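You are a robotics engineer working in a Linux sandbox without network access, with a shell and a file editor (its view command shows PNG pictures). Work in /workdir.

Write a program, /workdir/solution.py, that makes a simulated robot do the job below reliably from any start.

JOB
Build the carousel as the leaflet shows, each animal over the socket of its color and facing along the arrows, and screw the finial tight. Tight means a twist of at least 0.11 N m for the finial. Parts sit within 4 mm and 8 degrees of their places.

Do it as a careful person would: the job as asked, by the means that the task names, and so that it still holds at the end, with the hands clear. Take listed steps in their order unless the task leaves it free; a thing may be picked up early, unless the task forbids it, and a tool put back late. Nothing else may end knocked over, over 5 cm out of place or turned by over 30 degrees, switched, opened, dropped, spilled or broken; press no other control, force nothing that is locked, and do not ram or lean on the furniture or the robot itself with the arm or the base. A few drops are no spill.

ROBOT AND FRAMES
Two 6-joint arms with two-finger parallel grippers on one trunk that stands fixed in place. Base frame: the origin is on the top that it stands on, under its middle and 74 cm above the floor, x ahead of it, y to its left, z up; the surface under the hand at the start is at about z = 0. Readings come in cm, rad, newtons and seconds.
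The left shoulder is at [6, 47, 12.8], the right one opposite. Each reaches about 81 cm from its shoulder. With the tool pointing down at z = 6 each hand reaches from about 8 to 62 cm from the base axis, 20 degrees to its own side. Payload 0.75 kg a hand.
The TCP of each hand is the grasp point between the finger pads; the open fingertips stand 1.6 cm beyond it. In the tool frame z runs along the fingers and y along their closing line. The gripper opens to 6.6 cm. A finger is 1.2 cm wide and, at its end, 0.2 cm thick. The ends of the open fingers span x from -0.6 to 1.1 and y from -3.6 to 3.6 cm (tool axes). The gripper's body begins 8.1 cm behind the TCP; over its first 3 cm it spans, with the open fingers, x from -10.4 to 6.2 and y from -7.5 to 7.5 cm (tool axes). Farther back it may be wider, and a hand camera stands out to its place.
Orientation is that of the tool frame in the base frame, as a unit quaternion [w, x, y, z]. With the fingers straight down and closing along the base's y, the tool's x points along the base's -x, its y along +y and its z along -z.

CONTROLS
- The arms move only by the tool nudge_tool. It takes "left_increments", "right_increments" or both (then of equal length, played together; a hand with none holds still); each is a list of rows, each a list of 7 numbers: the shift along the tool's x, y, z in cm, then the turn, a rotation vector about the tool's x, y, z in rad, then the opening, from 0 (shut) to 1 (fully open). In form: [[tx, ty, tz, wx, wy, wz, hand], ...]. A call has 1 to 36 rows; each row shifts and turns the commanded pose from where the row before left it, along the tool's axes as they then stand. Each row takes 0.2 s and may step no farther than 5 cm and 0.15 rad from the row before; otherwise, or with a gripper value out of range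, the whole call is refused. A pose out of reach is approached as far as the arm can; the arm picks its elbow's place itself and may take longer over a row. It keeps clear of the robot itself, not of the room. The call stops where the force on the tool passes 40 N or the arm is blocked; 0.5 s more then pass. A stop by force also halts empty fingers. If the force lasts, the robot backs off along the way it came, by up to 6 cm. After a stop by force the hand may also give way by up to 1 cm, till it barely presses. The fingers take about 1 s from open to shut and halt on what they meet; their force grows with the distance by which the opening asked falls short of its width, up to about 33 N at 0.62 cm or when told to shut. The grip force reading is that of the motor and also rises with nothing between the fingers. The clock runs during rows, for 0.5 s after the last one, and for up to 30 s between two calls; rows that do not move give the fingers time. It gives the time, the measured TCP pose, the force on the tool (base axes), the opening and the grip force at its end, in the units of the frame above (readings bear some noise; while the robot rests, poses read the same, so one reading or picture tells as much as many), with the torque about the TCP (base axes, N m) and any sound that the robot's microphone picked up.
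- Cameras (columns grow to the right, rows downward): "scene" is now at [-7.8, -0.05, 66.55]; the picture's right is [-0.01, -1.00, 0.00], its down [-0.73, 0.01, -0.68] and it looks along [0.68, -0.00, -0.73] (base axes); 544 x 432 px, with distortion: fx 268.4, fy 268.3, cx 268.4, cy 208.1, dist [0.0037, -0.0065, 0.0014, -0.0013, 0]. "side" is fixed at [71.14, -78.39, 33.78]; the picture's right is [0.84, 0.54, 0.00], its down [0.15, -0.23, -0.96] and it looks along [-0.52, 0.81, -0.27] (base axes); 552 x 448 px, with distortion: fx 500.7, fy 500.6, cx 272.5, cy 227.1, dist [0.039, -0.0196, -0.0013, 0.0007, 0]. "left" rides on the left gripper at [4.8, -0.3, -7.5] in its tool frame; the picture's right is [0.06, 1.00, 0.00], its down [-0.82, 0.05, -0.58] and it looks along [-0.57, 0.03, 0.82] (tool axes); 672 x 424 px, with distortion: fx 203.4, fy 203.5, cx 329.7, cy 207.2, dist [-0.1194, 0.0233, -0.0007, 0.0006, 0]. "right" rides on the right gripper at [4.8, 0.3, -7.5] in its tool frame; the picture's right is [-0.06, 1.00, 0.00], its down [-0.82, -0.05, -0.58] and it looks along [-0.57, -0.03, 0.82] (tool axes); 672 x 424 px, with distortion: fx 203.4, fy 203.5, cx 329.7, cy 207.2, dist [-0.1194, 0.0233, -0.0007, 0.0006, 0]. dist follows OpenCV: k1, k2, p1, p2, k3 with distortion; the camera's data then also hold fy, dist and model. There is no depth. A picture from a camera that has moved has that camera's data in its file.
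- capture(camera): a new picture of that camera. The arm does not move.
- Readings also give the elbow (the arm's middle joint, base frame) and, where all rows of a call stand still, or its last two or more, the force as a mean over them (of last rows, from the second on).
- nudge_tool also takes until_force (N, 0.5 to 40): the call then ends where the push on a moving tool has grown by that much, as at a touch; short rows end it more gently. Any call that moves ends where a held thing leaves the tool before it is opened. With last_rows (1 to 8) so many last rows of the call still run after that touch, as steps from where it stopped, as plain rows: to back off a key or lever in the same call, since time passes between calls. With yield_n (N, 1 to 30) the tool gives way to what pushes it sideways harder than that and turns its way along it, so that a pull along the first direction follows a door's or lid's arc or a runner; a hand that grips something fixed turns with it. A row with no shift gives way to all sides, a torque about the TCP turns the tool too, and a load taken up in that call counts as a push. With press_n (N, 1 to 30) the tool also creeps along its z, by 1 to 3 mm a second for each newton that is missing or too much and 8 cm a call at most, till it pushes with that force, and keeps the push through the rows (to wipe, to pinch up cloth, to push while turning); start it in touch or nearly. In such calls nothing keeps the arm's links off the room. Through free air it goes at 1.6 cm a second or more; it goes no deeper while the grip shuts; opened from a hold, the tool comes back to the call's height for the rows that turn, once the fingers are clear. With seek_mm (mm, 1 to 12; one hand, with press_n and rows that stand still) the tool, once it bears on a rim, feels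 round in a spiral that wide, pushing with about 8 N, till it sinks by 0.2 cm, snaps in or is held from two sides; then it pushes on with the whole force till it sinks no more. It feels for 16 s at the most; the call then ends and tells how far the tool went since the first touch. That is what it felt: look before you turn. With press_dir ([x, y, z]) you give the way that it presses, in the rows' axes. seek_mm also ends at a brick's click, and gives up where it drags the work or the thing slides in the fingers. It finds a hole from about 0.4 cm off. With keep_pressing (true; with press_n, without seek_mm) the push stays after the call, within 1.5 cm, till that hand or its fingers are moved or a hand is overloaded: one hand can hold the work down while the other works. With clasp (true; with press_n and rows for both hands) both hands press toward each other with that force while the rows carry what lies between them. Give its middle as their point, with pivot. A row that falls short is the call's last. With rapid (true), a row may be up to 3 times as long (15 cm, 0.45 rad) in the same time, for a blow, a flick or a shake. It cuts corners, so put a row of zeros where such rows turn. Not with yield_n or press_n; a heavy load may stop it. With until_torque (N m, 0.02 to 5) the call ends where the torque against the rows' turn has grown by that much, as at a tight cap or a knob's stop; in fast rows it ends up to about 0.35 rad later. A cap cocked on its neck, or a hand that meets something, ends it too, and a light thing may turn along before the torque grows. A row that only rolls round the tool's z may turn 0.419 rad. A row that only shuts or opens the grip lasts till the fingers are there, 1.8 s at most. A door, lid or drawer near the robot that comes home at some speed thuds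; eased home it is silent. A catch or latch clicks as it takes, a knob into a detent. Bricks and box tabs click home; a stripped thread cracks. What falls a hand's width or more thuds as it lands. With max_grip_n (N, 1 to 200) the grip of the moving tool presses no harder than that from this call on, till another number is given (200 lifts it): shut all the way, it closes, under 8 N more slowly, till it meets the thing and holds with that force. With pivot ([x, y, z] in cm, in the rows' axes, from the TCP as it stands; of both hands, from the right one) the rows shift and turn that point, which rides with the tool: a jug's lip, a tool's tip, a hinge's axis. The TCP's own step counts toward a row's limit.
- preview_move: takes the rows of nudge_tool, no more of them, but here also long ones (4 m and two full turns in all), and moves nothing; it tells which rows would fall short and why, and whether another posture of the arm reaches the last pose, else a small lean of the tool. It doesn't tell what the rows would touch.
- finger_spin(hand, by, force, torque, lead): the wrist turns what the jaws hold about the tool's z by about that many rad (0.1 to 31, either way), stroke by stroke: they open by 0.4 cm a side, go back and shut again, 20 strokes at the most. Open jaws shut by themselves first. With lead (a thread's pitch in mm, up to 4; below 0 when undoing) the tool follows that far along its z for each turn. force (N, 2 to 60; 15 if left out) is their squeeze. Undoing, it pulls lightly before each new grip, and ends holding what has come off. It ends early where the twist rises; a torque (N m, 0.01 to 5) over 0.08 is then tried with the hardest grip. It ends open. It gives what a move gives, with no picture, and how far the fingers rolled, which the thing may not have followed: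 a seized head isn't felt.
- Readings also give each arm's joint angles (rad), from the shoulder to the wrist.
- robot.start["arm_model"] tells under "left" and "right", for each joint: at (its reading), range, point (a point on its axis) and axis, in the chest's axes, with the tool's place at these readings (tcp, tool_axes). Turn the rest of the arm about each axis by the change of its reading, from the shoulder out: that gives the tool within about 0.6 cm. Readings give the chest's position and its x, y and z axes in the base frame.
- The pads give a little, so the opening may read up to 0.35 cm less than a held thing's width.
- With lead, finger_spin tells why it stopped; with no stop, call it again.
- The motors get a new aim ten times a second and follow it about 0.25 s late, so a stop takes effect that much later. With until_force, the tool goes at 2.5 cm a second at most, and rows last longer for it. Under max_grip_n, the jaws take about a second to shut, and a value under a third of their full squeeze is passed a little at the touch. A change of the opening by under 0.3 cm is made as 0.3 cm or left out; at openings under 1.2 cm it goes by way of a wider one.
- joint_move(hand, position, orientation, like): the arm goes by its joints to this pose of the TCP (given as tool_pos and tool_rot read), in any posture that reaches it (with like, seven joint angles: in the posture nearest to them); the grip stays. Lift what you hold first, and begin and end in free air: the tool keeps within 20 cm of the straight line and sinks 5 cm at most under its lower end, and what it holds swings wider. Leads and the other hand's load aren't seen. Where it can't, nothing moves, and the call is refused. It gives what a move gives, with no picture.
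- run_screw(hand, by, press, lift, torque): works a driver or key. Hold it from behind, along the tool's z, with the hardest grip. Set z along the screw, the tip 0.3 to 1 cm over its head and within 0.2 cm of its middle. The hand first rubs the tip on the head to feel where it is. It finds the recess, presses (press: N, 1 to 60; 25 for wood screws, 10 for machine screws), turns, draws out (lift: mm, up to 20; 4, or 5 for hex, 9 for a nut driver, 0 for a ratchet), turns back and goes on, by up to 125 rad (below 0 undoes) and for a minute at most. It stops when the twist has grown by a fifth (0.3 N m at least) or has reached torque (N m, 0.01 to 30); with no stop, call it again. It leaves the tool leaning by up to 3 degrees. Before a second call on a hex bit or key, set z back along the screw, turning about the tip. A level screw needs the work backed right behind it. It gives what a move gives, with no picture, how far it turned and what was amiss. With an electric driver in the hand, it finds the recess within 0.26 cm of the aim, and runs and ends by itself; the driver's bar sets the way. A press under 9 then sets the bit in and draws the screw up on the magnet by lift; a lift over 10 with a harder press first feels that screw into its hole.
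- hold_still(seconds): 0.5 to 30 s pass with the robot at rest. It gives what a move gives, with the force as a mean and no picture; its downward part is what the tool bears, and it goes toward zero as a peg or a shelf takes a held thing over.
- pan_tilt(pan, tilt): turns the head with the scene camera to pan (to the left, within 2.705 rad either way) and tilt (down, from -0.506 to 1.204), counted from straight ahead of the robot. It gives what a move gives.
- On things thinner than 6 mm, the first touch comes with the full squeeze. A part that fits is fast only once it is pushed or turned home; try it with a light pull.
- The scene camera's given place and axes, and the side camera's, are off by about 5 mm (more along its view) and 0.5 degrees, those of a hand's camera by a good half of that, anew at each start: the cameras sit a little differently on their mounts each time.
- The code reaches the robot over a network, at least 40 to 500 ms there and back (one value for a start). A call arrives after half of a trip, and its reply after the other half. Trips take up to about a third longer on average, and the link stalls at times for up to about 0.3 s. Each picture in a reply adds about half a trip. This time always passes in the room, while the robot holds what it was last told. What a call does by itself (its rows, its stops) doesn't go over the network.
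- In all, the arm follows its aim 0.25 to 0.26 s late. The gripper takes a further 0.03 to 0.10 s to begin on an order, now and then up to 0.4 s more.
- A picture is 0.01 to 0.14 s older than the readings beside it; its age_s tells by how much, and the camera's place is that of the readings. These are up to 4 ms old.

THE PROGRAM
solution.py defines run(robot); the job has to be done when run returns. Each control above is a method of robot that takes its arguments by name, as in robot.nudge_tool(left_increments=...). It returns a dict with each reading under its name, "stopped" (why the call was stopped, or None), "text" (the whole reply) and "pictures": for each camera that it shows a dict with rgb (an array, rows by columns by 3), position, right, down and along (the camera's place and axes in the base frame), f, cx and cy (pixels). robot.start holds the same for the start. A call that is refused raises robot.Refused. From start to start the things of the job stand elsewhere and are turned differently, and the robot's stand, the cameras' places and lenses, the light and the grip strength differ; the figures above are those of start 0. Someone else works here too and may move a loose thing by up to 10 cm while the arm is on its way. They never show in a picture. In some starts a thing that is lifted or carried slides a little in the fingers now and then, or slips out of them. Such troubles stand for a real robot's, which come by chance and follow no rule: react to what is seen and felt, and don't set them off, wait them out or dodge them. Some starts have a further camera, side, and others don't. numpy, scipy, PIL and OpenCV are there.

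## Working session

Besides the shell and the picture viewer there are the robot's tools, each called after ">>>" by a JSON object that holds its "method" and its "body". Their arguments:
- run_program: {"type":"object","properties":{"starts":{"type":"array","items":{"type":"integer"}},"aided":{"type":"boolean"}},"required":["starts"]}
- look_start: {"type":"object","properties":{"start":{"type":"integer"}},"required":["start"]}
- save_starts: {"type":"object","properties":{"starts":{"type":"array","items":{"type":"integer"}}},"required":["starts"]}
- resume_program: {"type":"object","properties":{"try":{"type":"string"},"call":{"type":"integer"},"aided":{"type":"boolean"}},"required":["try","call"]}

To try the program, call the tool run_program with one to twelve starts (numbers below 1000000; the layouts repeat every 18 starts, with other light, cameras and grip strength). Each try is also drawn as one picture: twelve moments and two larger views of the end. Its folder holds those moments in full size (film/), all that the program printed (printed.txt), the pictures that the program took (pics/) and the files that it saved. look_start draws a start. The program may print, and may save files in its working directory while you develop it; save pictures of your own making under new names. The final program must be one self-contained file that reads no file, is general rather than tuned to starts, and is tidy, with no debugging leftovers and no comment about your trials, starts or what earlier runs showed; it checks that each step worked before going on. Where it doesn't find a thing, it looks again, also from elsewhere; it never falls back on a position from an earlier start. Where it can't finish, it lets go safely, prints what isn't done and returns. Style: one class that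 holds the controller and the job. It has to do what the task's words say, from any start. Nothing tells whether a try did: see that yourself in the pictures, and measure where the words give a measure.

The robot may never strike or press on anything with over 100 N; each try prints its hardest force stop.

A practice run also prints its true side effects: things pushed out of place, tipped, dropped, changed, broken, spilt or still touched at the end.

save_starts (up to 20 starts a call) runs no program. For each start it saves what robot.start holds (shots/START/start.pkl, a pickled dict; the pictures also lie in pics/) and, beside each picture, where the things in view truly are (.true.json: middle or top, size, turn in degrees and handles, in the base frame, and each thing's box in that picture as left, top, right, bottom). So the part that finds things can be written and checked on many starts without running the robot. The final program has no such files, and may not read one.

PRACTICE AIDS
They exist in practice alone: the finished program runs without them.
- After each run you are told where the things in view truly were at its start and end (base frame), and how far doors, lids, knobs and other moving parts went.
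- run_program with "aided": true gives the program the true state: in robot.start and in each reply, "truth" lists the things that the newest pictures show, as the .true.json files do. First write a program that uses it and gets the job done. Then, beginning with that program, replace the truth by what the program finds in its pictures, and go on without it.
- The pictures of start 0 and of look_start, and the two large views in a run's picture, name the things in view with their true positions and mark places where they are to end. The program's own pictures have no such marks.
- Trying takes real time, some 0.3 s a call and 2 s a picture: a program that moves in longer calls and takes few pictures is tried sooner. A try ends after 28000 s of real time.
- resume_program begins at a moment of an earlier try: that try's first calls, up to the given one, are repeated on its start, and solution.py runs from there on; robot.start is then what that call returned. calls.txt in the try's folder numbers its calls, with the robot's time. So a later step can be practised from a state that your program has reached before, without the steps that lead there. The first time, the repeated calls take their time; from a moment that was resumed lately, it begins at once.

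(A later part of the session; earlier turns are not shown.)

View /workdir/v/a.png

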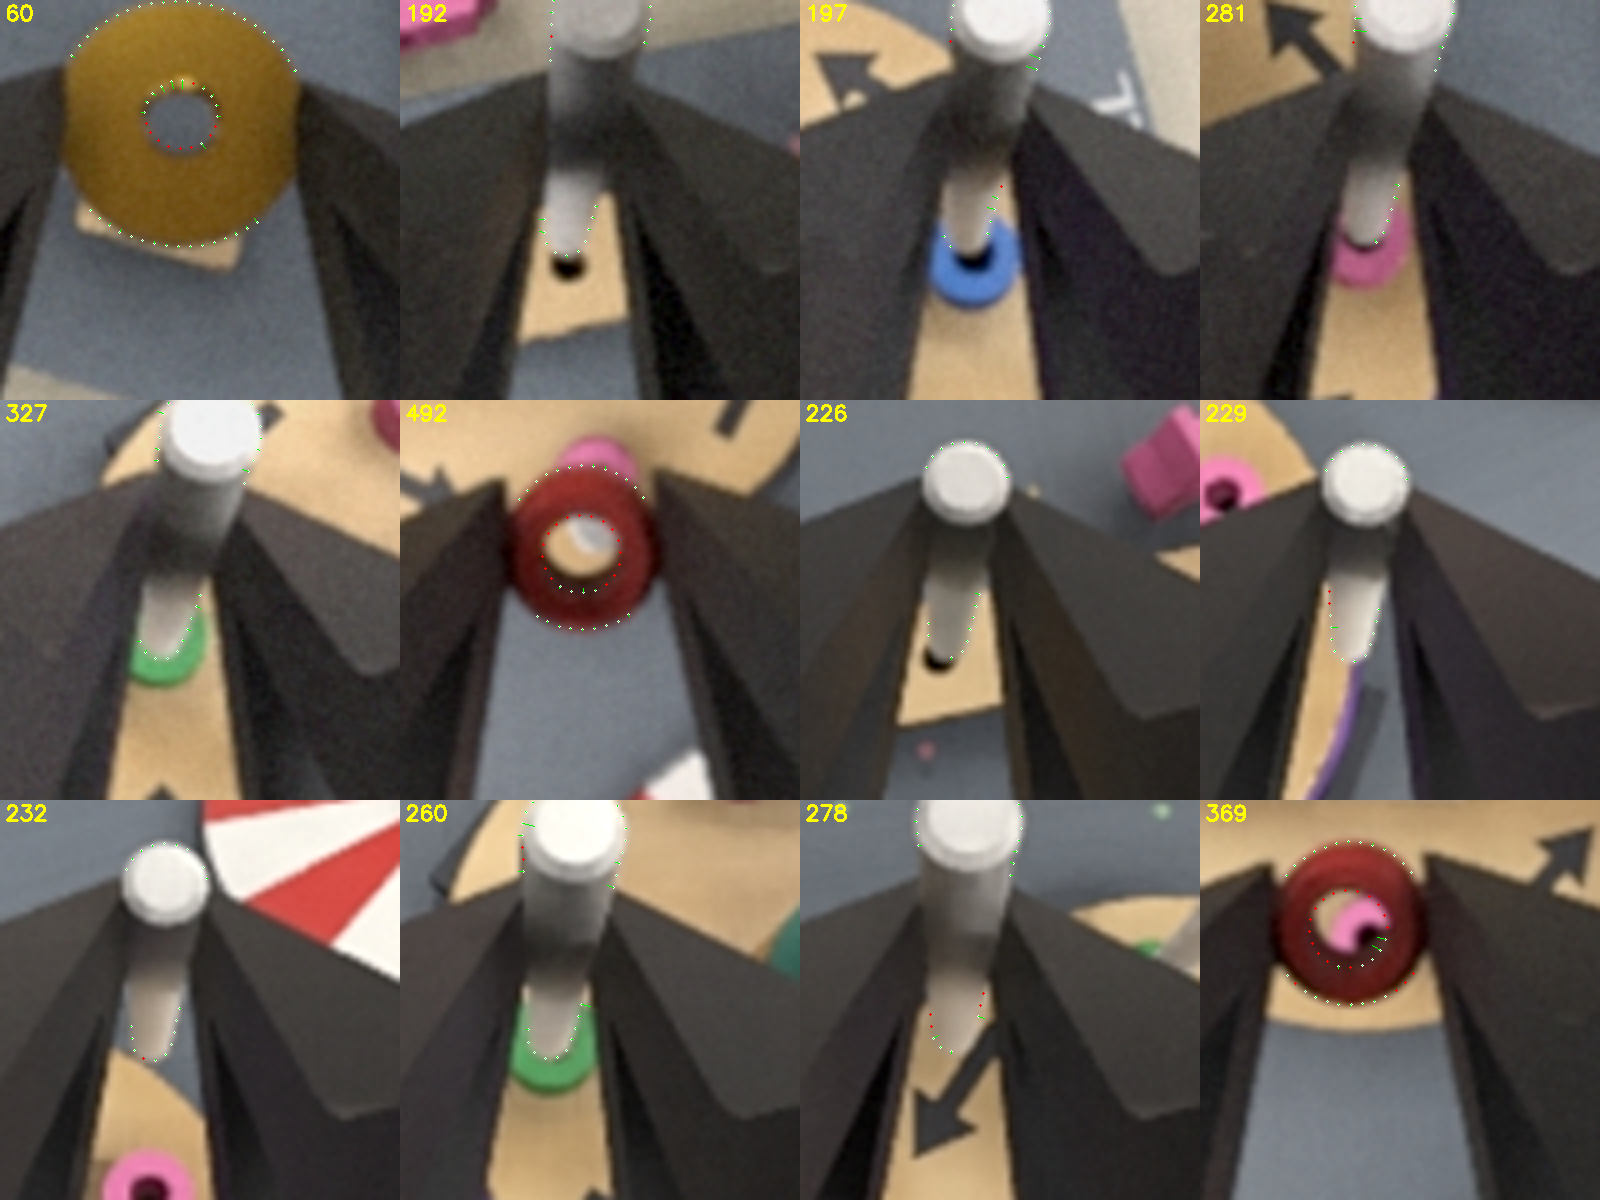

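```bash
cd /workdir && wc -l src/*.py dev/*.py && cat src/a_geom.py src/b_parts.py
```

```text
   131 src/a_geom.py
   211 src/b_parts.py
   357 src/c_vision.py
   306 src/d_motion.py
   147 src/e_find.py
   130 src/f_plan.py
   189 src/g_work.py
    32 dev/base0.py
    10 dev/e1.py
    17 dev/e2.py
    42 dev/e3.py
    17 dev/e4.py
    20 dev/e5.py
     9 dev/guard.py
    39 dev/harness.py
    42 dev/kin.py
    23 dev/trace.py
    52 dev/vis0.py
  1774 total
"""Builds the toy carousel with two arms, guided by the head and hand cameras.

Lengths are in cm and angles in rad. Poses are 4x4 matrices, alone or in stacks.
"""
from functools import cache
from itertools import product
from types import SimpleNamespace

import cv2
import numpy as np
from scipy.optimize import least_squares
from scipy.spatial import ConvexHull
from scipy.spatial.transform import Rotation

# ------------------------------------------------------------------ geometry

X, Y, Z = 0, 1, 2
DEG = np.pi / 180
UP = np.array([0.0, 0.0, 1.0])


def turn(axis, angle):
    angle = np.asarray(angle, float)
    pose = np.tile(np.eye(4), angle.shape + (1, 1))
    i, j = (axis + 1) % 3, (axis + 2) % 3
    pose[..., i, i] = pose[..., j, j] = np.cos(angle)
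    pose[..., j, i] = np.sin(angle)
    pose[..., i, j] = -np.sin(angle)
    return pose


def shift(offset):
    offset = np.asarray(offset, float)
    pose = np.tile(np.eye(4), offset.shape[:-1] + (1, 1))
    pose[..., :3, 3] = offset
    return pose


def twist(step):
    """The pose given by a shift and a rotation vector."""
    pose = shift(step[:3])
    pose[:3, :3] = Rotation.from_rotvec(step[3:6]).as_matrix()
    return pose


def untwist(pose):
    return np.r_[pose[:3, 3], Rotation.from_matrix(pose[:3, :3]).as_rotvec()]


def inverse(pose):
    result = np.array(pose)
    result[..., :3, :3] = np.swapaxes(pose[..., :3, :3], -1, -2)
    result[..., :3, 3:] = -result[..., :3, :3] @ pose[..., :3, 3:]
    return result


def carry(pose, points):
    return np.asarray(points, float) @ np.swapaxes(pose[..., :3, :3], -1, -2) + pose[..., None, :3, 3]


def spot_of(pose, point):
    return pose[..., :3, :3] @ np.asarray(point, float) + pose[..., :3, 3]


def length(vectors):
    return np.linalg.norm(vectors, axis=-1)


def unit(vectors):
    return vectors / (length(vectors)[..., None] + 1e-12)


def wrap(angle):
    return (angle + np.pi) % (2 * np.pi) - np.pi


def heading(vector):
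    return np.arctan2(vector[..., 1], vector[..., 0])


def lean_of(pose):
    return np.arccos(np.clip(pose[..., 2, 2], -1, 1))


def aim(azimuth, tilt, roll=np.pi):
    """A tool pointing down, then tilted toward an azimuth. At roll pi the camera is on top."""
    return turn(Z, azimuth) @ turn(Y, np.pi - np.asarray(tilt)) @ turn(Z, roll)


# ---------------------------------------------------------------- kinematics

UPPER_ARM, FOREARM, HAND = (5.955, 0, 30), 30.0, 19.99
UPPER_LENGTH, UPPER_BEND = np.hypot(5.955, 30), np.arctan2(5.955, 30)
LOWEST = np.array([-3.05, -1.81, 0.035, -3.05, 0.12, -3.05])
HIGHEST = np.array([3.05, 1.22, 3.1, 3.05, 2.199, 3.05])
WRIST_REACH = 60.0
CAMERA_MOUNT = {"left": shift([4.75, -0.28, -7.54]) @ turn(Z, -3.46 * DEG) @ turn(Y, -35 * DEG) @ turn(Z, 90 * DEG),
                "right": shift([4.75, 0.28, -7.54]) @ turn(Z, 3.46 * DEG) @ turn(Y, -35 * DEG) @ turn(Z, 90 * DEG)}


def forward(joints):
    """The tool's pose, counted from the shoulder."""
    q = np.moveaxis(joints, -1, 0)
    return (turn(Z, q[0]) @ turn(Y, q[1]) @ shift(UPPER_ARM) @ turn(Y, q[2]) @ shift(FOREARM * UP)
            @ turn(Z, q[3]) @ turn(Y, q[4]) @ turn(Z, q[5]) @ shift(HAND * UP))


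def bend(radius, height):
    """Shoulder and elbow angles that bring the wrist to a radius and a height."""
    cosine = (radius ** 2 + height ** 2 - UPPER_LENGTH ** 2 - FOREARM ** 2) / (2 * UPPER_LENGTH * FOREARM)
    elbow = np.arccos(np.clip(cosine, -1, 1))
    inner = np.arctan2(FOREARM * np.sin(elbow), UPPER_LENGTH + FOREARM * np.cos(elbow))
    return np.arctan2(radius, height) - inner - UPPER_BEND, elbow + UPPER_BEND


def unbend(joints):
    """The wrist's radius and height."""
    upper, fore = joints[..., 1] + UPPER_BEND, joints[..., 1] + joints[..., 2]
    return UPPER_LENGTH * np.sin(upper) + FOREARM * np.sin(fore), UPPER_LENGTH * np.cos(upper) + FOREARM * np.cos(fore)


def backward(pose):
    """Joint angles for a tool pose counted from the shoulder; a pose out of reach stretches the arm."""
    wrist = spot_of(pose, -HAND * UP)
    waist = heading(wrist)
    shoulder, elbow = bend(length(wrist[..., :2]), wrist[..., 2])
    rest = inverse(turn(Z, waist) @ turn(Y, shoulder + elbow)) @ pose
    return np.stack([waist, shoulder, elbow, heading(rest[..., :3, 2]), lean_of(rest),
                     np.arctan2(rest[..., 2, 1], -rest[..., 2, 0])], -1)


# ------------------------------------------------------------------- the kit
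# The world's origin lies on the table under the mast, with the axes of the work board.
# A part's origin is the lower end of its bore, with z along the bore and x toward an animal's nose.

BOARD_TOP, BASE_TOP, MAST_TOP = 1.2, 3.4, 20.3
SOCKET_CIRCLE, SOCKET_FLOOR, SOCKET_TOP, BORE = 5.8, 0.8, 2.2, 0.45
SOCKET_PAINTS = ("blue", "pink", "green", "yellow")


def lathe(profile, middle=(0, 0, 0), sides=28):
    """The corners of a convex turned piece, from (radius, height) pairs."""
    angles = np.arange(sides) * 2 * np.pi / sides
    return np.array([(r * np.cos(a), r * np.sin(a), z) for r, z in profile for a in angles]) + middle


def barrel(radius, height, chamfer, sides=28):
    return lathe([(radius - chamfer, 0), (radius, chamfer), (radius, height - chamfer), (radius - chamfer, height)], sides=sides)


def slab(profile, thickness=1.6):
    return np.array([(x, y, z) for x, z in profile for y in (-thickness / 2, thickness / 2)])


def block(low, high):
    return np.array(list(product(*zip(low, high))), float)


def solid(corners, rounded=False, pose=np.eye(4)):
    """The box or upright cylinder around some corners, for keeping clear of them."""
    low, high = corners.min(0), corners.max(0)
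    return SimpleNamespace(pose=pose @ shift((low + high) / 2), half=(high - low) / 2, rounded=rounded)


def rim(paint, height, facing, middle=(0, 0, 0), radius=BORE):
    """The edge of a bore that opens upward (facing 1) or downward (-1)."""
    return SimpleNamespace(paint=paint, points=lathe([(radius, 0)], middle, 20) + np.outer(height, UP), facing=facing)


def make_shape(name, coats, grips=(), rims=(), rounded=True, two_ended=False, patch=None, count=1):
    """`coats` lists the convex pieces by paint; a grip is a width, its middle, its direction and a cost."""
    pieces = [piece for coat in coats.values() for piece in coat]
    corners = np.concatenate(pieces)
    return SimpleNamespace(name=name, count=count, area=ConvexHull(corners).area / 4 if grips else 0,
                           coats=coats, patch=patch or next(iter(coats)), pieces=pieces, corners=corners,
                           middle=(corners.min(0) + corners.max(0)) / 2, height=corners[:, 2].max(),
                           radius=length(corners[:, :2]).max(), grips=grips, rims=rims, rounded=rounded,
                           two_ended=two_ended)


def across(width, heights):
    """Grips across the bore, the better the earlier."""
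    return [(width, (0, 0, height), np.eye(4), 0.15 * k) for k, height in enumerate(heights)]


def spool(name, paint, radius, height, chamfer, heights, **traits):
    return make_shape(name, {paint: [barrel(radius, height, chamfer)]}, across(2 * radius, heights),
                      [rim(paint, 0, -1), rim(paint, height, 1)], two_ended=True, **traits)


def animal(name, paint, profile, pieces, ends):
    """A figure sawn to a profile; `ends` are pairs of profile points by which it can be taken while it lies flat."""
    profile, grips = np.array(profile), across(1.6, (1.5, 2.0))
    for first, second in np.array(ends):
        (x, z), (dx, dz) = (first + second) / 2, second - first
        grips.append((np.hypot(dx, dz), (x, 0, z), turn(Y, -np.arctan2(dz, dx)) @ turn(Z, np.pi / 2), 2.5))
    back = profile[(np.abs(profile[:, 0]) < 1.3) & (profile[:, 1] > 2) & (profile[:, 1] < 3.1)]
    top = np.interp(lathe([(BORE, 0)], sides=20)[:, 0], *back[back[:, 0].argsort()].T)
    return make_shape(name, {paint: [slab(profile[list(piece)]) for piece in pieces]}, grips,
                      [rim(paint, 0, -1), rim(paint, top, 1)], rounded=False)


def socket_spot(paint):
    return spot_of(turn(Z, SOCKET_PAINTS.index(paint) * np.pi / 2), (SOCKET_CIRCLE, 0, 0))


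BOARD = make_shape("board", {"board": [block((-12, -42, BOARD_TOP), (19, 42, BOARD_TOP))]})
BASE = make_shape("base", {"purple": [lathe([(8.5, BOARD_TOP), (8.5, 2.6), (1.6, BASE_TOP)], sides=64)]})
MAST = make_shape("mast", {"steel": [lathe([(0.4, BASE_TOP), (0.4, MAST_TOP)])]})
WASHER = spool("washer", "brass", 1.6, 0.4, 0.04, (0.2,), patch="yellow")
PLATFORM = make_shape("platform", {"wood": [barrel(8.2, SOCKET_FLOOR, 0.1, 64), lathe([(1.4, SOCKET_FLOOR), (1.4, 3.0)])],
                                   **{paint: [lathe([(1.0, SOCKET_FLOOR), (1.0, SOCKET_TOP)], socket_spot(paint))]
                                      for paint in SOCKET_PAINTS}}, across(2.8, (2.1,)),
                      [rim("wood", 3.0, 1), *(rim(paint, SOCKET_TOP, 1, socket_spot(paint), 0.42) for paint in SOCKET_PAINTS)])
SOCKETS = {paint: make_shape("socket", {paint: [lathe([(1.0, SOCKET_FLOOR), (1.0, SOCKET_TOP)])]},
                             rims=[rim(paint, SOCKET_TOP, 1, radius=0.42)]) for paint in SOCKET_PAINTS}
TEAL_DRUM = spool("teal drum", "teal", 1.5, 3.6, 0.15, (1.8, 2.6, 1.0))
YELLOW_DRUM = spool("yellow drum", "yellow", 1.5, 3.6, 0.15, (1.8, 2.6, 1.0))
POLE = make_shape("pole", {"white": [barrel(0.4, 9.2, 0.1)]}, across(0.8, (6.0, 7.5, 4.6)), two_ended=True, count=4)
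SHORT_BEAD = spool("short bead", "red", 0.95, 1.2, 0.2, (0.6, 0.85), count=2)
LONG_BEAD = spool("long bead", "purple", 0.95, 2.8, 0.2, (1.4, 2.0), count=2)
CANOPY = make_shape("canopy", {"striped": [lathe([(8.8, 0), (8.8, 0.85), (1.3, 2.6)], sides=48)],
                               "red": [lathe([(1.3, 2.6), (1.3, 4.2)])]},
                    across(2.6, (3.5, 3.8)), [rim("red", 4.2, 1)], patch="red")
RING = spool("crown ring", "blue", 1.4, 1.2, 0.2, (0.6, 0.85))
FINIAL = make_shape("finial", {"orange": [lathe([(0.92, 0), (1.33, 0.35), (1.45, 1.0), (1.46, 1.5), (1.32, 2.0),
                                                 (1.04, 2.4), (0.65, 2.65), (0.2, 2.8)])]},
                    across(2.9, (1.3,)), [rim("orange", 0, -1, radius=0.43)])
RABBIT = animal("rabbit", "pink",
                [(-1.8, 0), (1.55, 0), (1.7, 1.3), (2.45, 1.55), (2.5, 2.0), (2.2, 2.35), (1.9, 2.65), (1.55, 3.8), (1.1, 3.8),
                 (1.0, 2.65), (0.6, 2.2), (-0.8, 2.35), (-1.65, 1.75), (-2.1, 1.2), (-2.6, 1.1), (-2.6, 0.6), (-2.05, 0.5)],
                [(0, 1, 2, 10, 11, 12, 13, 16), (2, 3, 4, 5, 6, 9, 10), (6, 7, 8, 9), (13, 14, 15, 16)],
                [((-2.6, 1.3), (2.5, 1.3)), ((-0.3, 0), (-0.3, 2.35))])
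DUCK = animal("duck", "yellow",
              [(-1.6, 0), (1.4, 0), (2.1, 0.65), (2.05, 1.45), (1.65, 2.05), (2.05, 2.55), (2.55, 2.75), (2.05, 3.1), (1.85, 3.5),
               (1.2, 3.7), (0.7, 3.3), (0.75, 2.15), (-1.25, 2.1), (-2.3, 2.5), (-2.55, 2.5), (-2.35, 0.8)],
              [(0, 1, 2, 3, 4, 11, 12, 15), (4, 5, 7, 8, 9, 10, 11), (5, 6, 7), (12, 13, 14, 15)],
              [((-2.55, 2.4), (2.55, 2.4)), ((-0.4, 0), (-0.4, 2.15))])
WHALE = animal("whale", "blue",
               [(-1.0, 0), (1.95, 0), (2.6, 0.6), (2.55, 1.75), (1.95, 2.55), (0.8, 2.75), (-0.65, 2.25), (-1.4, 1.6), (-1.75, 2.05),
                (-1.4, 2.9), (-2.05, 2.8), (-2.55, 3.0), (-2.45, 2.05), (-2.05, 0.65)],
               [(0, 1, 2, 3, 4, 5, 6, 7, 13), (7, 8, 12, 13), (8, 10, 11, 12), (8, 9, 10)],
               [((-2.55, 1.8), (2.6, 1.8)), ((0.9, 0), (0.9, 2.75))])
SNAIL = animal("snail", "green",
               [(-2.35, 0), (1.85, 0), (2.25, 0.45), (2.25, 1.6), (2.65, 1.95), (2.45, 2.45), (1.7, 2.55), (1.45, 2.05), (1.5, 1.05),
                (1.2, 0.85), (1.0, 2.1), (0.4, 2.9), (-0.5, 3.05), (-1.45, 2.55), (-1.8, 1.55), (-1.65, 0.45)],
               [(9, 10, 11, 12, 13, 14, 15), (0, 1, 2, 8, 9, 15), (2, 3, 7, 8), (3, 4, 5, 6, 7)],
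               [((-1.8, 1.8), (2.65, 1.8)), ((-0.3, 0), (-0.3, 3.05))])
SMALL_PARTS = (WASHER, TEAL_DRUM, YELLOW_DRUM, SHORT_BEAD, LONG_BEAD, RABBIT, DUCK, SNAIL, WHALE, RING, FINIAL)
PARTS = (*SMALL_PARTS, PLATFORM, CANOPY, POLE)
LEAFLET = carry(shift([20.8, 0, 0]) @ turn(Y, -60 * DEG), block((0, -21, -0.5), (30, 22, 0)))
WASHER_SPOT = (-8.5, 12.5, 2.0)
RACK_SPOTS = [(x, 36.5, BOARD_TOP) for x in (-5.5, 0.5, 6.5, 12.5)]
FLOORS = [solid(block((-99, -99, -9), (99, 99, 0))), solid(block((-12, -42, -1), (19, 42, BOARD_TOP)))]
FIXTURES = [solid(BASE.corners, True), solid(MAST.corners, True),
            solid(block((-7.6, 35.3, 0), (14.6, 37.7, 3.2))), solid(block((-9.1, 10.2, 0), (-7.9, 14.8, 2.0))),
            solid(block((0, -21, -0.5), (30, 22, 0)), pose=shift([20.8, 0, 0]) @ turn(Y, -60 * DEG)),
            *(solid(block((8.3, -2, 0), (9.6, 2, 2.2)), pose=turn(Z, k * np.pi / 2 + np.pi / 4)) for k in range(4))]

# ---------------------------------------------------------------- the gripper

# sections of a finger: z, x from and to, y from and to (counted from half the opening)
FINGER = np.array([(-8.0, -2.5, 2.8, 0.7, 3.0), (-6.0, -2.5, 2.8, 0.7, 2.6), (-4.0, -1.9, 2.1, 0.55, 1.8),
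                   (-2.0, -1.25, 1.6, 0.3, 1.1), (0.0, -0.6, 1.1, 0.05, 0.4), (1.6, -0.25, 0.9, 0.0, 0.22)])
WIDEST = 6.6


def finger_balls():
    balls = []
    for z in (1.48, 0.9, 0.3, -0.4, -1.2, -2.1, -3.1, -4.2, -5.5, -7.0):
        back, front, inner, outer = (np.interp(z, FINGER[:, 0], FINGER[:, k]) for k in range(1, 5))
        radius = (outer - inner) / 2
        count = 3 if z > 0.5 else 4
        balls += [(x, inner + radius, z, radius) for x in np.linspace(back + radius, front - radius, count)]
    return np.array(balls)


FINGER_BALLS = finger_balls()
BODY_BALLS = np.array([(x, y, -9.8, 2.1) for x in (-1.6, 1.6) for y in np.linspace(-6.1, 6.1, 6)]
                      + [(4.8, y, z, 1.6) for y in (-0.4, 0.4) for z in (-7.7, -9.5)]
                      + [(x, y, z, 1.6) for x in (-7, -10.1) for y in (-1.1, 1.1) for z in (-10.5, -12.6)]
                      + [(-4.5, 0, -12, 2.5)] + [(0, 0, z, 4.2) for z in (-13, -16.5, -20)])


def hand_balls(opening):
    """Balls (x, y, z, radius) that cover the gripper."""
    finger = FINGER_BALLS + [0, opening / 2, 0, 0]
    return np.concatenate([finger, finger * [1, -1, 1, 1], BODY_BALLS])


def finger_pieces(opening):
    rings = [np.array([(x, y + opening / 2, z) for x in (back, front) for y in (inner, outer)])
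             for z, back, front, inner, outer in FINGER]
    return [np.concatenate(pair) * [1, side, 1] for pair in zip(rings, rings[1:]) for side in (1, -1)]


def distance(solids, points, horizon=9.0):
    """How far points are from the solids, up to a horizon."""
    flat = points.reshape(-1, 3)
    nearest = np.full(len(flat), horizon)
    low, high = flat.min(0, initial=np.inf), flat.max(0, initial=-np.inf)
    for body in solids:
        middle, extent = body.pose[:3, 3], np.abs(body.pose[:3, :3]) @ body.half + horizon
        if np.all((middle + extent > low) & (middle - extent < high)):
            near = np.flatnonzero(np.abs(flat[:, 1] - middle[1]) < extent[1])
            near = near[(np.abs(flat[near, 0] - middle[0]) < extent[0]) & (np.abs(flat[near, 2] - middle[2]) < extent[2])]
            local = np.abs((flat[near] - middle) @ body.pose[:3, :3])
            gaps = np.c_[length(local[:, :2]), local[:, 2]] - body.half[::2] if body.rounded else local - body.half
            nearest[near] = np.minimum(nearest[near], length(np.maximum(gaps, 0)) + np.minimum(gaps.max(1), 0))
    return nearest.reshape(points.shape[:-1])



# points between the pads (x and z of the tool), each with its cost
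PINCHES = ((0.35, 1.0, 0.0), (0.3, 0.35, 0.1), (0.35, 1.25, 0.5), (0.05, 1.4, 2.5), (0.6, 1.4, 2.5))
SLACK = 1.3  # how much wider than a part the fingers open


@cache
def holds_of(name):
    """The ways to hold a part: its pose in the tool's frame, the width held, a cost, and a cost for threading it so."""
    shape = next(shape for shape in PARTS if shape.name == name)
    tilts = np.arange(-90, 90, 7.5) * DEG if shape.two_ended else np.arange(-180, 180, 7.5) * DEG
    sides = np.arange(24) * 15 * DEG if shape is PLATFORM else (0,) if shape.rounded else (0, np.pi)
    hulls = [ConvexHull(piece).equations for piece in shape.pieces]
    found = []
    for (width, middle, way, cost), (x, z, extra), side in product(shape.grips, PINCHES[:5 if shape is WASHER else 3], sides):
        tools, balls = shift(middle) @ way @ aim(side, tilts) @ shift([-x, 0, -z]), hand_balls(width + 0.2)
        points = carry(tools, balls[:, :3])
        gaps = np.min([(points @ hull[:, :3].T + hull[:, 3]).max(2) for hull in hulls], 0) - balls[:, 3]
        for tool in tools[np.all(gaps > np.where(balls[:, 2] < -8, 0.5, 0.0), 1)]:
            slant = np.arccos(unit(spot_of(tool, (4.75, 0, -7.54)))[2]) / DEG
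            found.append((inverse(tool), width, cost + extra, ((slant - 10) / 12) ** 2 if slant < 42 else np.inf))
    return SimpleNamespace(**dict(zip(("poses", "widths", "costs", "threading"), map(np.array, zip(*found)))))


def twins(shape):
    """The turns of a part that leave it the same."""
    if not shape.rounded or shape is PLATFORM:
        return np.eye(4)[None]
    spins = turn(Z, np.arange(24) * 15 * DEG)
    return np.r_[spins, shift(shape.height * UP) @ turn(Y, np.pi) @ spins] if shape.two_ended else spins
```

```bash
cd /workdir && cat src/c_vision.py
```

```text
# -------------------------------------------------------------------- vision

# hue, half its range, least saturation, least brightness
PAINTS = {"purple": (270, 26, 0.28, 0.10), "blue": (219, 16, 0.42, 0.14), "teal": (182, 20, 0.38, 0.13),
          "green": (125, 32, 0.28, 0.10), "yellow": (48, 15, 0.52, 0.20), "orange": (23, 11, 0.58, 0.22),
          "red": (0, 13, 0.48, 0.15), "pink": (332, 19, 0.30, 0.22), "wood": (35, 13, 0.32, 0.25)}
BOARD_COLOR = np.array([0.38, 0.405, 0.435])


def ramp(value):
    return np.clip(0.5 + value, 0, 1)


def picture_pose(picture):
    left, _, right = np.linalg.svd(np.stack([picture["right"], picture["down"], picture["along"]], 1))
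    pose = shift(picture["position"])
    pose[:3, :3] = left @ right
    return pose


def make_view(picture, pose, gain):
    """A white-balanced picture with its camera's pose; `free` marks the pixels that nothing hides."""
    rgb = picture["rgb"] / np.float32(255)
    rgb *= np.float32(gain) + rgb ** 3 * np.float32(gain.mean() - gain)  # highlights carry less of the cast
    return SimpleNamespace(rgb=rgb, hsv=cv2.cvtColor(cv2.GaussianBlur(rgb, (0, 0), 0.6), cv2.COLOR_RGB2HSV),
                           picture=picture, pose=pose, free=np.ones(rgb.shape[:2], bool), paints={},
                           focal=np.array([picture["f"], picture.get("fy", picture["f"])]),
                           middle=np.array([picture["cx"], picture["cy"]]),
                           lens=np.array(picture.get("dist", np.zeros(5)), float))


def pixels(view, points):
    """Where points given in the camera's axes show in the picture."""
    depth = np.maximum(points[..., 2], 1e-3)
    x, y = points[..., 0] / depth, points[..., 1] / depth
    k1, k2, p1, p2, k3 = view.lens
    square = np.minimum(x * x + y * y, 6)
    scale = 1 + square * (k1 + square * (k2 + square * k3))
    return view.middle + view.focal * np.stack([x * scale + 2 * p1 * x * y + p2 * (square + 2 * x * x),
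                                                y * scale + 2 * p2 * x * y + p1 * (square + 2 * y * y)], -1)


def project(view, points):
    return pixels(view, carry(inverse(view.pose), points))


def sight(view, spots):
    """Lines of sight through pixels, in the camera's axes and at depth one."""
    flat = ((np.asarray(spots, float) - view.middle) / view.focal).reshape(-1, 1, 2)
    flat = cv2.undistortPointsIter(flat, np.eye(3), view.lens, None, None, (3, 30, 1e-9))[:, 0]
    return np.c_[flat, np.ones(len(flat))]


def ground(view, spots, height):
    """The points at a height that show in these pixels."""
    rays, eye = sight(view, spots) @ view.pose[:3, :3].T, view.pose[:3, 3]
    return eye + rays * (height - eye[2]) / np.minimum(rays[:, 2:], -1e-3)


def paint_map(view, paint):
    """How much each pixel looks like a paint, from 0 to 1."""
    if paint not in view.paints:
        hue, saturation, value = np.moveaxis(view.hsv, 2, 0)
        if paint == "steel":
            match = np.ones(value.shape)
        elif paint == "board":
            match = ramp((view.rgb[..., 2] - view.rgb[..., 0]) / (value + 0.05) / 0.08) * ramp((0.42 - saturation) / 0.1)
        elif paint == "white":
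            match = ramp((value - 0.15) / 0.1) * ramp((0.28 - saturation) / 0.1)
        elif paint == "brass":
            glint = ramp((value - 0.55) / 0.1) * ramp((saturation - 0.15) / 0.08) * ramp((11 - np.abs(hue - 57)) / 4)
            match = np.max([paint_map(view, "yellow"), glint, view.picture["rgb"].min(2) > 245], 0)
        elif paint == "striped":
            match = np.maximum(paint_map(view, "red"), ramp((value - 0.5) / 0.15) * ramp((0.16 - saturation) / 0.08))
        else:
            middle, span, vivid, bright = PAINTS[paint]
            match = (ramp((span - np.abs((hue - middle + 180) % 360 - 180)) / 6)
                     * ramp((saturation - vivid) / 0.12) * ramp((value - bright) / 0.08))
        view.paints[paint] = match.astype(np.float32)
    return view.paints[paint]


def read_mask(mask, spots, border=4):
    """A mask's values at pixels; false near and beyond the picture's border."""
    spots = np.rint(spots)
    inside = np.all((spots >= border) & (spots < np.array(mask.shape[::-1]) - border), -1)
    inside[inside] = mask[spots[inside][:, 1].astype(int), spots[inside][:, 0].astype(int)] > 0
    return inside


def widen(mask, reach):
    disc = cv2.getStructuringElement(cv2.MORPH_ELLIPSE, (2 * reach + 1, 2 * reach + 1))
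    return cv2.dilate(mask.astype(np.uint8), disc) > 0


def outline(view, corners, spacing):
    """Points along the outline of a convex piece, and the outline's direction at each, in the camera's axes."""
    ahead = corners[corners[:, 2] > 0.3]
    if len(ahead) < 3:
        return np.zeros((0, 3)), np.zeros((0, 3))
    starts = ahead[cv2.convexHull(np.float32(ahead[:, :2] / ahead[:, 2:]), returnPoints=False)[:, 0]]
    ends = np.roll(starts, -1, 0)
    spans = np.minimum(length(pixels(view, ends) - pixels(view, starts)), 900) + 1e-6
    bounds = np.r_[0, np.cumsum(spans)]
    count = int(np.clip(bounds[-1] / spacing, 10, 300))
    marks = (np.arange(count) + 0.5) / count * bounds[-1]
    edge = np.searchsorted(bounds, marks) - 1
    share = (marks - bounds[edge]) / spans[edge]
    share = share * starts[edge, 2] / (share * starts[edge, 2] + (1 - share) * ends[edge, 2])
    along = (ends - starts)[edge]
    return starts[edge] + share[:, None] * along, unit(along)


def fill(mask, spots):
    if len(spots):
        cv2.fillPoly(mask, [np.int32(np.clip(spots, -4000, 4000) * 8)], 1, shift=3)


def silhouette(view, pieces, pose):
    """The pixels that convex pieces at a pose cover."""
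    mask = np.zeros(view.free.shape, np.uint8)
    seen = inverse(view.pose) @ pose
    for corners in pieces:
        fill(mask, pixels(view, outline(view, carry(seen, corners), 2)[0]))
    return mask > 0


def find_edges(view, spots, normals, paint, reach, hollow):
    """How far along each normal the paint ends or, if hollow, falls into shade, in pixels; and whether it does."""
    steps = np.arange(-reach - 3, reach + 3.1, 0.5)
    grid = np.float32(spots[:, None] + steps[:, None] * normals[:, None])
    colors = cv2.remap(view.rgb, grid, None, cv2.INTER_CUBIC)
    middle = np.arange(6, len(steps) - 6)
    change = colors[:, middle - 1] - colors[:, middle + 1]
    slope = np.maximum(change.sum(2) * 0.6, 0) if hollow else length(change)
    score = slope / (slope + 0.1) * np.exp(-0.5 * (steps[middle] / (reach + 1)) ** 2)
    match = cv2.remap(paint_map(view, paint), grid, None, cv2.INTER_LINEAR)
    match = (match + np.roll(match, 1, 1) + np.roll(match, -1, 1)) / 3
    score *= match[:, middle - 3] * (1 if hollow or paint in ("white", "steel") else 1 - match[:, middle + 4])
    best = middle[score.argmax(1)]
    across = colors[np.arange(len(best))[:, None], best[:, None] + np.arange(-4, 5)]
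    step = across[:, 0] - across[:, -1]
    contrast = np.sum(step ** 2, 1) + 1e-6
    cover = np.clip(np.sum((across - across[:, -1:]) * step[:, None], 2) / contrast[:, None], -0.2, 1.2)
    offsets = steps[best] - 2.25 + 0.5 * cover.sum(1)
    return offsets, (score.max(1) > 0.12) & (np.abs(offsets - steps[best]) < 1.1) & (contrast > 0.005)


def contours(view, shape, seen):
    """A shape's visible outlines and bore rims: points in the camera's axes, their pixels, normals, paint and kind."""
    curves = []
    for paint, pieces in shape.coats.items():
        outlines, covered = [outline(view, carry(seen, corners), 3) for corners in pieces], None
        if len(pieces) > 1:
            covered = np.zeros(view.free.shape, np.uint8)
            for points, _ in outlines:
                fill(covered, pixels(view, points))
        curves.append((*(np.concatenate(part) for part in zip(*outlines)), paint, covered, False))
    for bore in shape.rims:
        points = carry(seen, bore.points)
        if bore.facing * seen[:3, 2] @ unit(points.mean(0)) < -0.4:
            along = bore.facing * unit(np.roll(points, -1, 0) - np.roll(points, 1, 0))
            curves.append((points, along, bore.paint, None, True))
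    for points, along, paint, covered, hollow in curves:
        spots = pixels(view, points)
        tangents = unit(pixels(view, points + 1e-3 * along) - spots)
        normals = np.stack([tangents[:, 1], -tangents[:, 0]], 1)
        usable = read_mask(view.free, spots) & (length(points) < 2.4 * points[:, 2])
        if covered is not None:
            usable &= ~read_mask(covered, spots + 1.8 * normals)
        if usable.any():
            yield points[usable], spots[usable], normals[usable], paint, hollow


def match_contour(view, shape, seen, reach):
    """Pairs points on a shape's contour with edges in the picture; `seen` is its pose in the camera's axes."""
    found, tried = [(np.zeros((0, 3)), np.zeros((0, 2)), np.zeros(0))], 0
    for points, spots, normals, paint, hollow in contours(view, shape, seen):
        offsets, good = find_edges(view, spots, normals, paint, reach, hollow)
        found.append((carry(inverse(seen), points[good]), normals[good], (np.sum(spots * normals, 1) + offsets)[good]))
        tried += len(points)
    return *(np.concatenate(f) for f in zip(*found)), tried


def align(pairs, place, spread, reaches, start=None):
    """Fits parameters so that contours lie on the pictures' edges.

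    `pairs` lists (view, shape); `place(parameters)` gives each shape's pose in its camera's axes;
    `spread` tells how far from zero each parameter is expected. Returns the parameters and the
    share of the visible contour that lies on an edge.
    """
    spread = np.asarray(spread, float)
    values = np.zeros(len(spread)) if start is None else np.array(start, float)
    share = 0.0
    for reach in reaches:
        matches = [match_contour(view, shape, seen, reach) for (view, shape), seen in zip(pairs, place(values))]

        def misses(trial):
            return np.concatenate([np.sum(pixels(view, carry(seen, points)) * normals, 1) - edges
                                   for (view, _), seen, (points, normals, edges, _) in zip(pairs, place(trial), matches)])

        miss = misses(values)
        slopes = np.stack([(misses(values + 1e-4 * step) - miss) / 1e-4 for step in np.eye(len(values))], 1)
        for _ in range(3):
            weights = 1 / (1 + (4 * miss / reach) ** 2) / max(1, reach / 2)
            change = np.linalg.solve(slopes.T @ (slopes * weights[:, None]) + np.diag(spread ** -2),
                                     -slopes.T @ (miss * weights) - values / spread ** 2)
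            values, miss = values + change, miss + slopes @ change
        share = np.sum(np.exp(-miss ** 2)) / max(12, sum(match[3] for match in matches))
    return values, share


def fit_pose(views, shape, pose, spread, reaches=(6, 4, 3, 2, 2), pivot=None):
    """Refines a shape's pose; `spread` holds shifts along, then turns about the axes of `pivot`."""
    pivot = shift(spot_of(pose, shape.middle)) if pivot is None else pivot
    eyes, local = [inverse(view.pose) @ pivot for view in views], inverse(pivot) @ pose

    def place(step):
        moved = twist(step) @ local
        return [eye @ moved for eye in eyes]

    step, share = align([(view, shape) for view in views], place, spread, reaches)
    return pivot @ twist(step) @ local, share


def best_fit(view, shape, poses, spread, reaches=(6, 4, 3, 2, 2), pivot=None, enough=0.7):
    """The best fit from several guesses, the likeliest first, and its score from 0 to 1."""
    best = (poses[0], 0.0)
    for k, pose in enumerate(poses):
        pose, share = fit_pose([view], shape, pose, spread, reaches, pivot)
        score = share * min(1.0, 1.15 * coverage(view, shape, pose)[1])
        if score > best[1] + 0.08 * (k > 0):
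            best = (pose, score)
        if best[1] > enough:
            break
    return best


def find_blobs(view, paint, least, allowed=True, bridge=0):
    """Masks of the connected patches of a paint, largest first; gaps up to twice `bridge` are closed."""
    painted = ~widen(~widen((paint_map(view, paint) > 0.5) & allowed, int(bridge)), int(bridge))
    count, labels, stats, _ = cv2.connectedComponentsWithStats(np.uint8(painted & view.free & allowed))
    areas = stats[:, cv2.CC_STAT_AREA]
    return [labels == k for k in sorted(range(1, count), key=lambda k: -areas[k])[:12] if areas[k] >= least]


def centroid(mask):
    return np.argwhere(mask).mean(0)[::-1]


def nearest_blob(view, paint, spot, size):
    """The patch of a paint that best passes for a thing of a size near a spot, or None."""
    scale = view.focal[0] / length(spot - view.pose[:3, 3])
    middle = project(view, [spot])[0]
    blobs = [(length(centroid(blob) - middle) / scale + 0.5 * abs(np.log(blob.sum() / (size * scale) ** 2)), k, blob)
             for k, blob in enumerate(find_blobs(view, paint, 0.12 * (size * scale) ** 2, bridge=size * scale / 25))]
    return min(blobs)[2] if blobs and min(blobs)[0] < 3.5 + size / 4 else None


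def tangent_planes(view, blob):
    """Planes through the camera that touch a patch all round, as normals and offsets."""
    rim = np.argwhere(widen(blob, 1) & ~blob)[:, ::-1]
    rays = unit(sight(view, rim) @ view.pose[:3, :3].T)
    middle = unit(rays.mean(0))
    across = unit(np.cross(middle, view.pose[:3, 1]))
    ways = carry(turn(Z, np.arange(24) * 15 * DEG), [(1, 0, 0)])[:, 0, :2] @ np.array([across, np.cross(middle, across)])
    reaches = rays @ ways.T / (rays @ middle)[:, None]
    normals = unit(ways - (reaches.max(0) - 0.5 / view.focal[0])[:, None] * middle)
    normals = normals[read_mask(view.free, rim[reaches.argmax(0)])]
    return normals, normals @ view.pose[:3, 3]


def attitudes(shape):
    """Orientations that cover all the ways in which a part may stand, lie or lean."""
    if shape.radius > 5:
        return np.eye(4)[None]
    rings = [(lean, max(1, round(np.sin(lean * DEG) * 28))) for lean in range(0, 91 if shape.two_ended else 181, 15)]
    axes = np.concatenate([turn(Z, np.arange(count) * 2 * np.pi / count) @ turn(Y, lean * DEG) for lean, count in rings])
    spins = turn(Z, np.arange(1 if shape.rounded else 24) * 15 * DEG)
    return (axes[:, None] @ spins).reshape(-1, 4, 4)


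def agreement(views, blobs, shape, pose):
    """How well a shape's silhouettes match the patches, from 0 to 1."""
    shares = []
    for view, blob in zip(views, blobs):
        drawn = silhouette(view, shape.pieces, pose) & view.free
        patch = np.zeros(blob.shape, np.uint8)
        cv2.drawContours(patch, cv2.findContours(np.uint8(blob), cv2.RETR_EXTERNAL, cv2.CHAIN_APPROX_SIMPLE)[0], -1, 1, -1)
        shares.append(np.sum(drawn & (patch > 0)) / np.sum(drawn | (patch > 0)))
    return np.mean(shares)


def coverage(view, shape, pose):
    """The share of a shape's silhouette that is in plain view, and the share of that which bears its paints."""
    drawn = silhouette(view, shape.pieces, pose)
    visible = drawn & view.free
    painted = np.max([paint_map(view, paint)[visible] for paint in shape.coats], 0)
    return visible.sum() / max(1, drawn.sum()), painted.sum() / max(1, visible.sum())


def turn_to_sockets(views, pose):
    """Turns the platform's pose until its sockets lie on their colors."""
    poses = pose @ turn(Z, np.arange(180) * 2 * DEG)
    votes = np.zeros(len(poses))
    for view, paint in product(views, SOCKET_PAINTS):
        spots = carry(poses, lathe([(0.7, SOCKET_TOP)], socket_spot(paint), 8))
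        votes += read_mask(paint_map(view, paint) > 0.5, project(view, spots)).sum(1)
    return poses[votes.argmax()]


def locate(views, shape, spot):
    """A part's pose near a spot, in whatever attitude, and how well it explains the views (0 to 1)."""
    size = np.prod(np.ptp(shape.corners, axis=0)) ** (1 / 3) if shape.radius < 5 else 1.4 * shape.radius
    found = [(view, nearest_blob(view, "brass" if shape is WASHER else shape.patch, spot, size)) for view in views]
    views, blobs = [view for view, blob in found if blob is not None], [blob for _, blob in found if blob is not None]
    if len(views) < 2:
        return None, 0.0
    normals, offsets = (np.concatenate(part) for part in zip(*map(tangent_planes, views, blobs)))
    if len(normals) < 16:
        return None, 0.0
    turned = attitudes(shape)
    goals = offsets - np.array([(corners @ normals.T).max(0) for corners in carry(turned, shape.corners - shape.middle)])
    weights = np.ones(goals.shape)
    for _ in range(4):
        weighted = weights[..., None] * normals
        middles = np.linalg.solve(np.swapaxes(weighted, 1, 2) @ normals + 1e-3 * np.eye(3),
                                  (np.sum(weighted * goals[..., None], 1) + 1e-3 * spot)[..., None])[..., 0]
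        weights = 1 / (1 + ((middles @ normals.T - goals) / 0.15) ** 2)
    misfit, best = -np.log(weights).mean(1), (None, 0.0)
    for _ in range(4 if shape.rounded else 10):
        k = misfit.argmin()
        if np.isinf(misfit[k]):
            break
        pose = shift(middles[k]) @ turned[k] @ shift(-shape.middle)
        if shape is PLATFORM:
            pose = turn_to_sockets(views, pose)
        pose, share = fit_pose(views, shape, pose, [0.5] * 3 + [0.3] * 3, (6, 4, 3, 2, 2))
        fit = coverage(views[0], shape, pose)[1] if shape.radius > 5 else agreement(views, blobs, shape, pose)
        best = max(best, (pose, (fit + share) / 2), key=lambda option: option[1])
        likeness = np.einsum("nij,ij->nj", turned[:, :3, :3], turned[k, :3, :3])
        misfit[(likeness[:, 2] if shape.rounded else likeness.min(1)) > np.cos(25 * DEG)] = np.inf
    return best


def settle(views, shape, pose):
    """Takes a part that nearly stands or lies flat to do so, where the views bear that out."""
    middle, ways = spot_of(pose, shape.middle), pose[:3, :3].T
    ups = [ways[2], -ways[2], *([unit(UP - ways[2] * ways[2, 2])] if shape.rounded else [ways[1], -ways[1]])]
    up = max(ups, key=lambda way: way[2])
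    if up[2] < np.cos(9 * DEG):
        return pose
    level = shift(middle) @ twist(np.r_[0, 0, 0, np.cross(up, UP)]) @ shift(-middle) @ pose
    level, share = fit_pose(views, shape, level, [0.3, 0.3, 0.3, 1e-4, 1e-4, 0.2], (3, 2, 2))
    return level if share > 0.85 * fit_pose(views, shape, pose, [1e-4] * 6, (2,))[1] else pose
```

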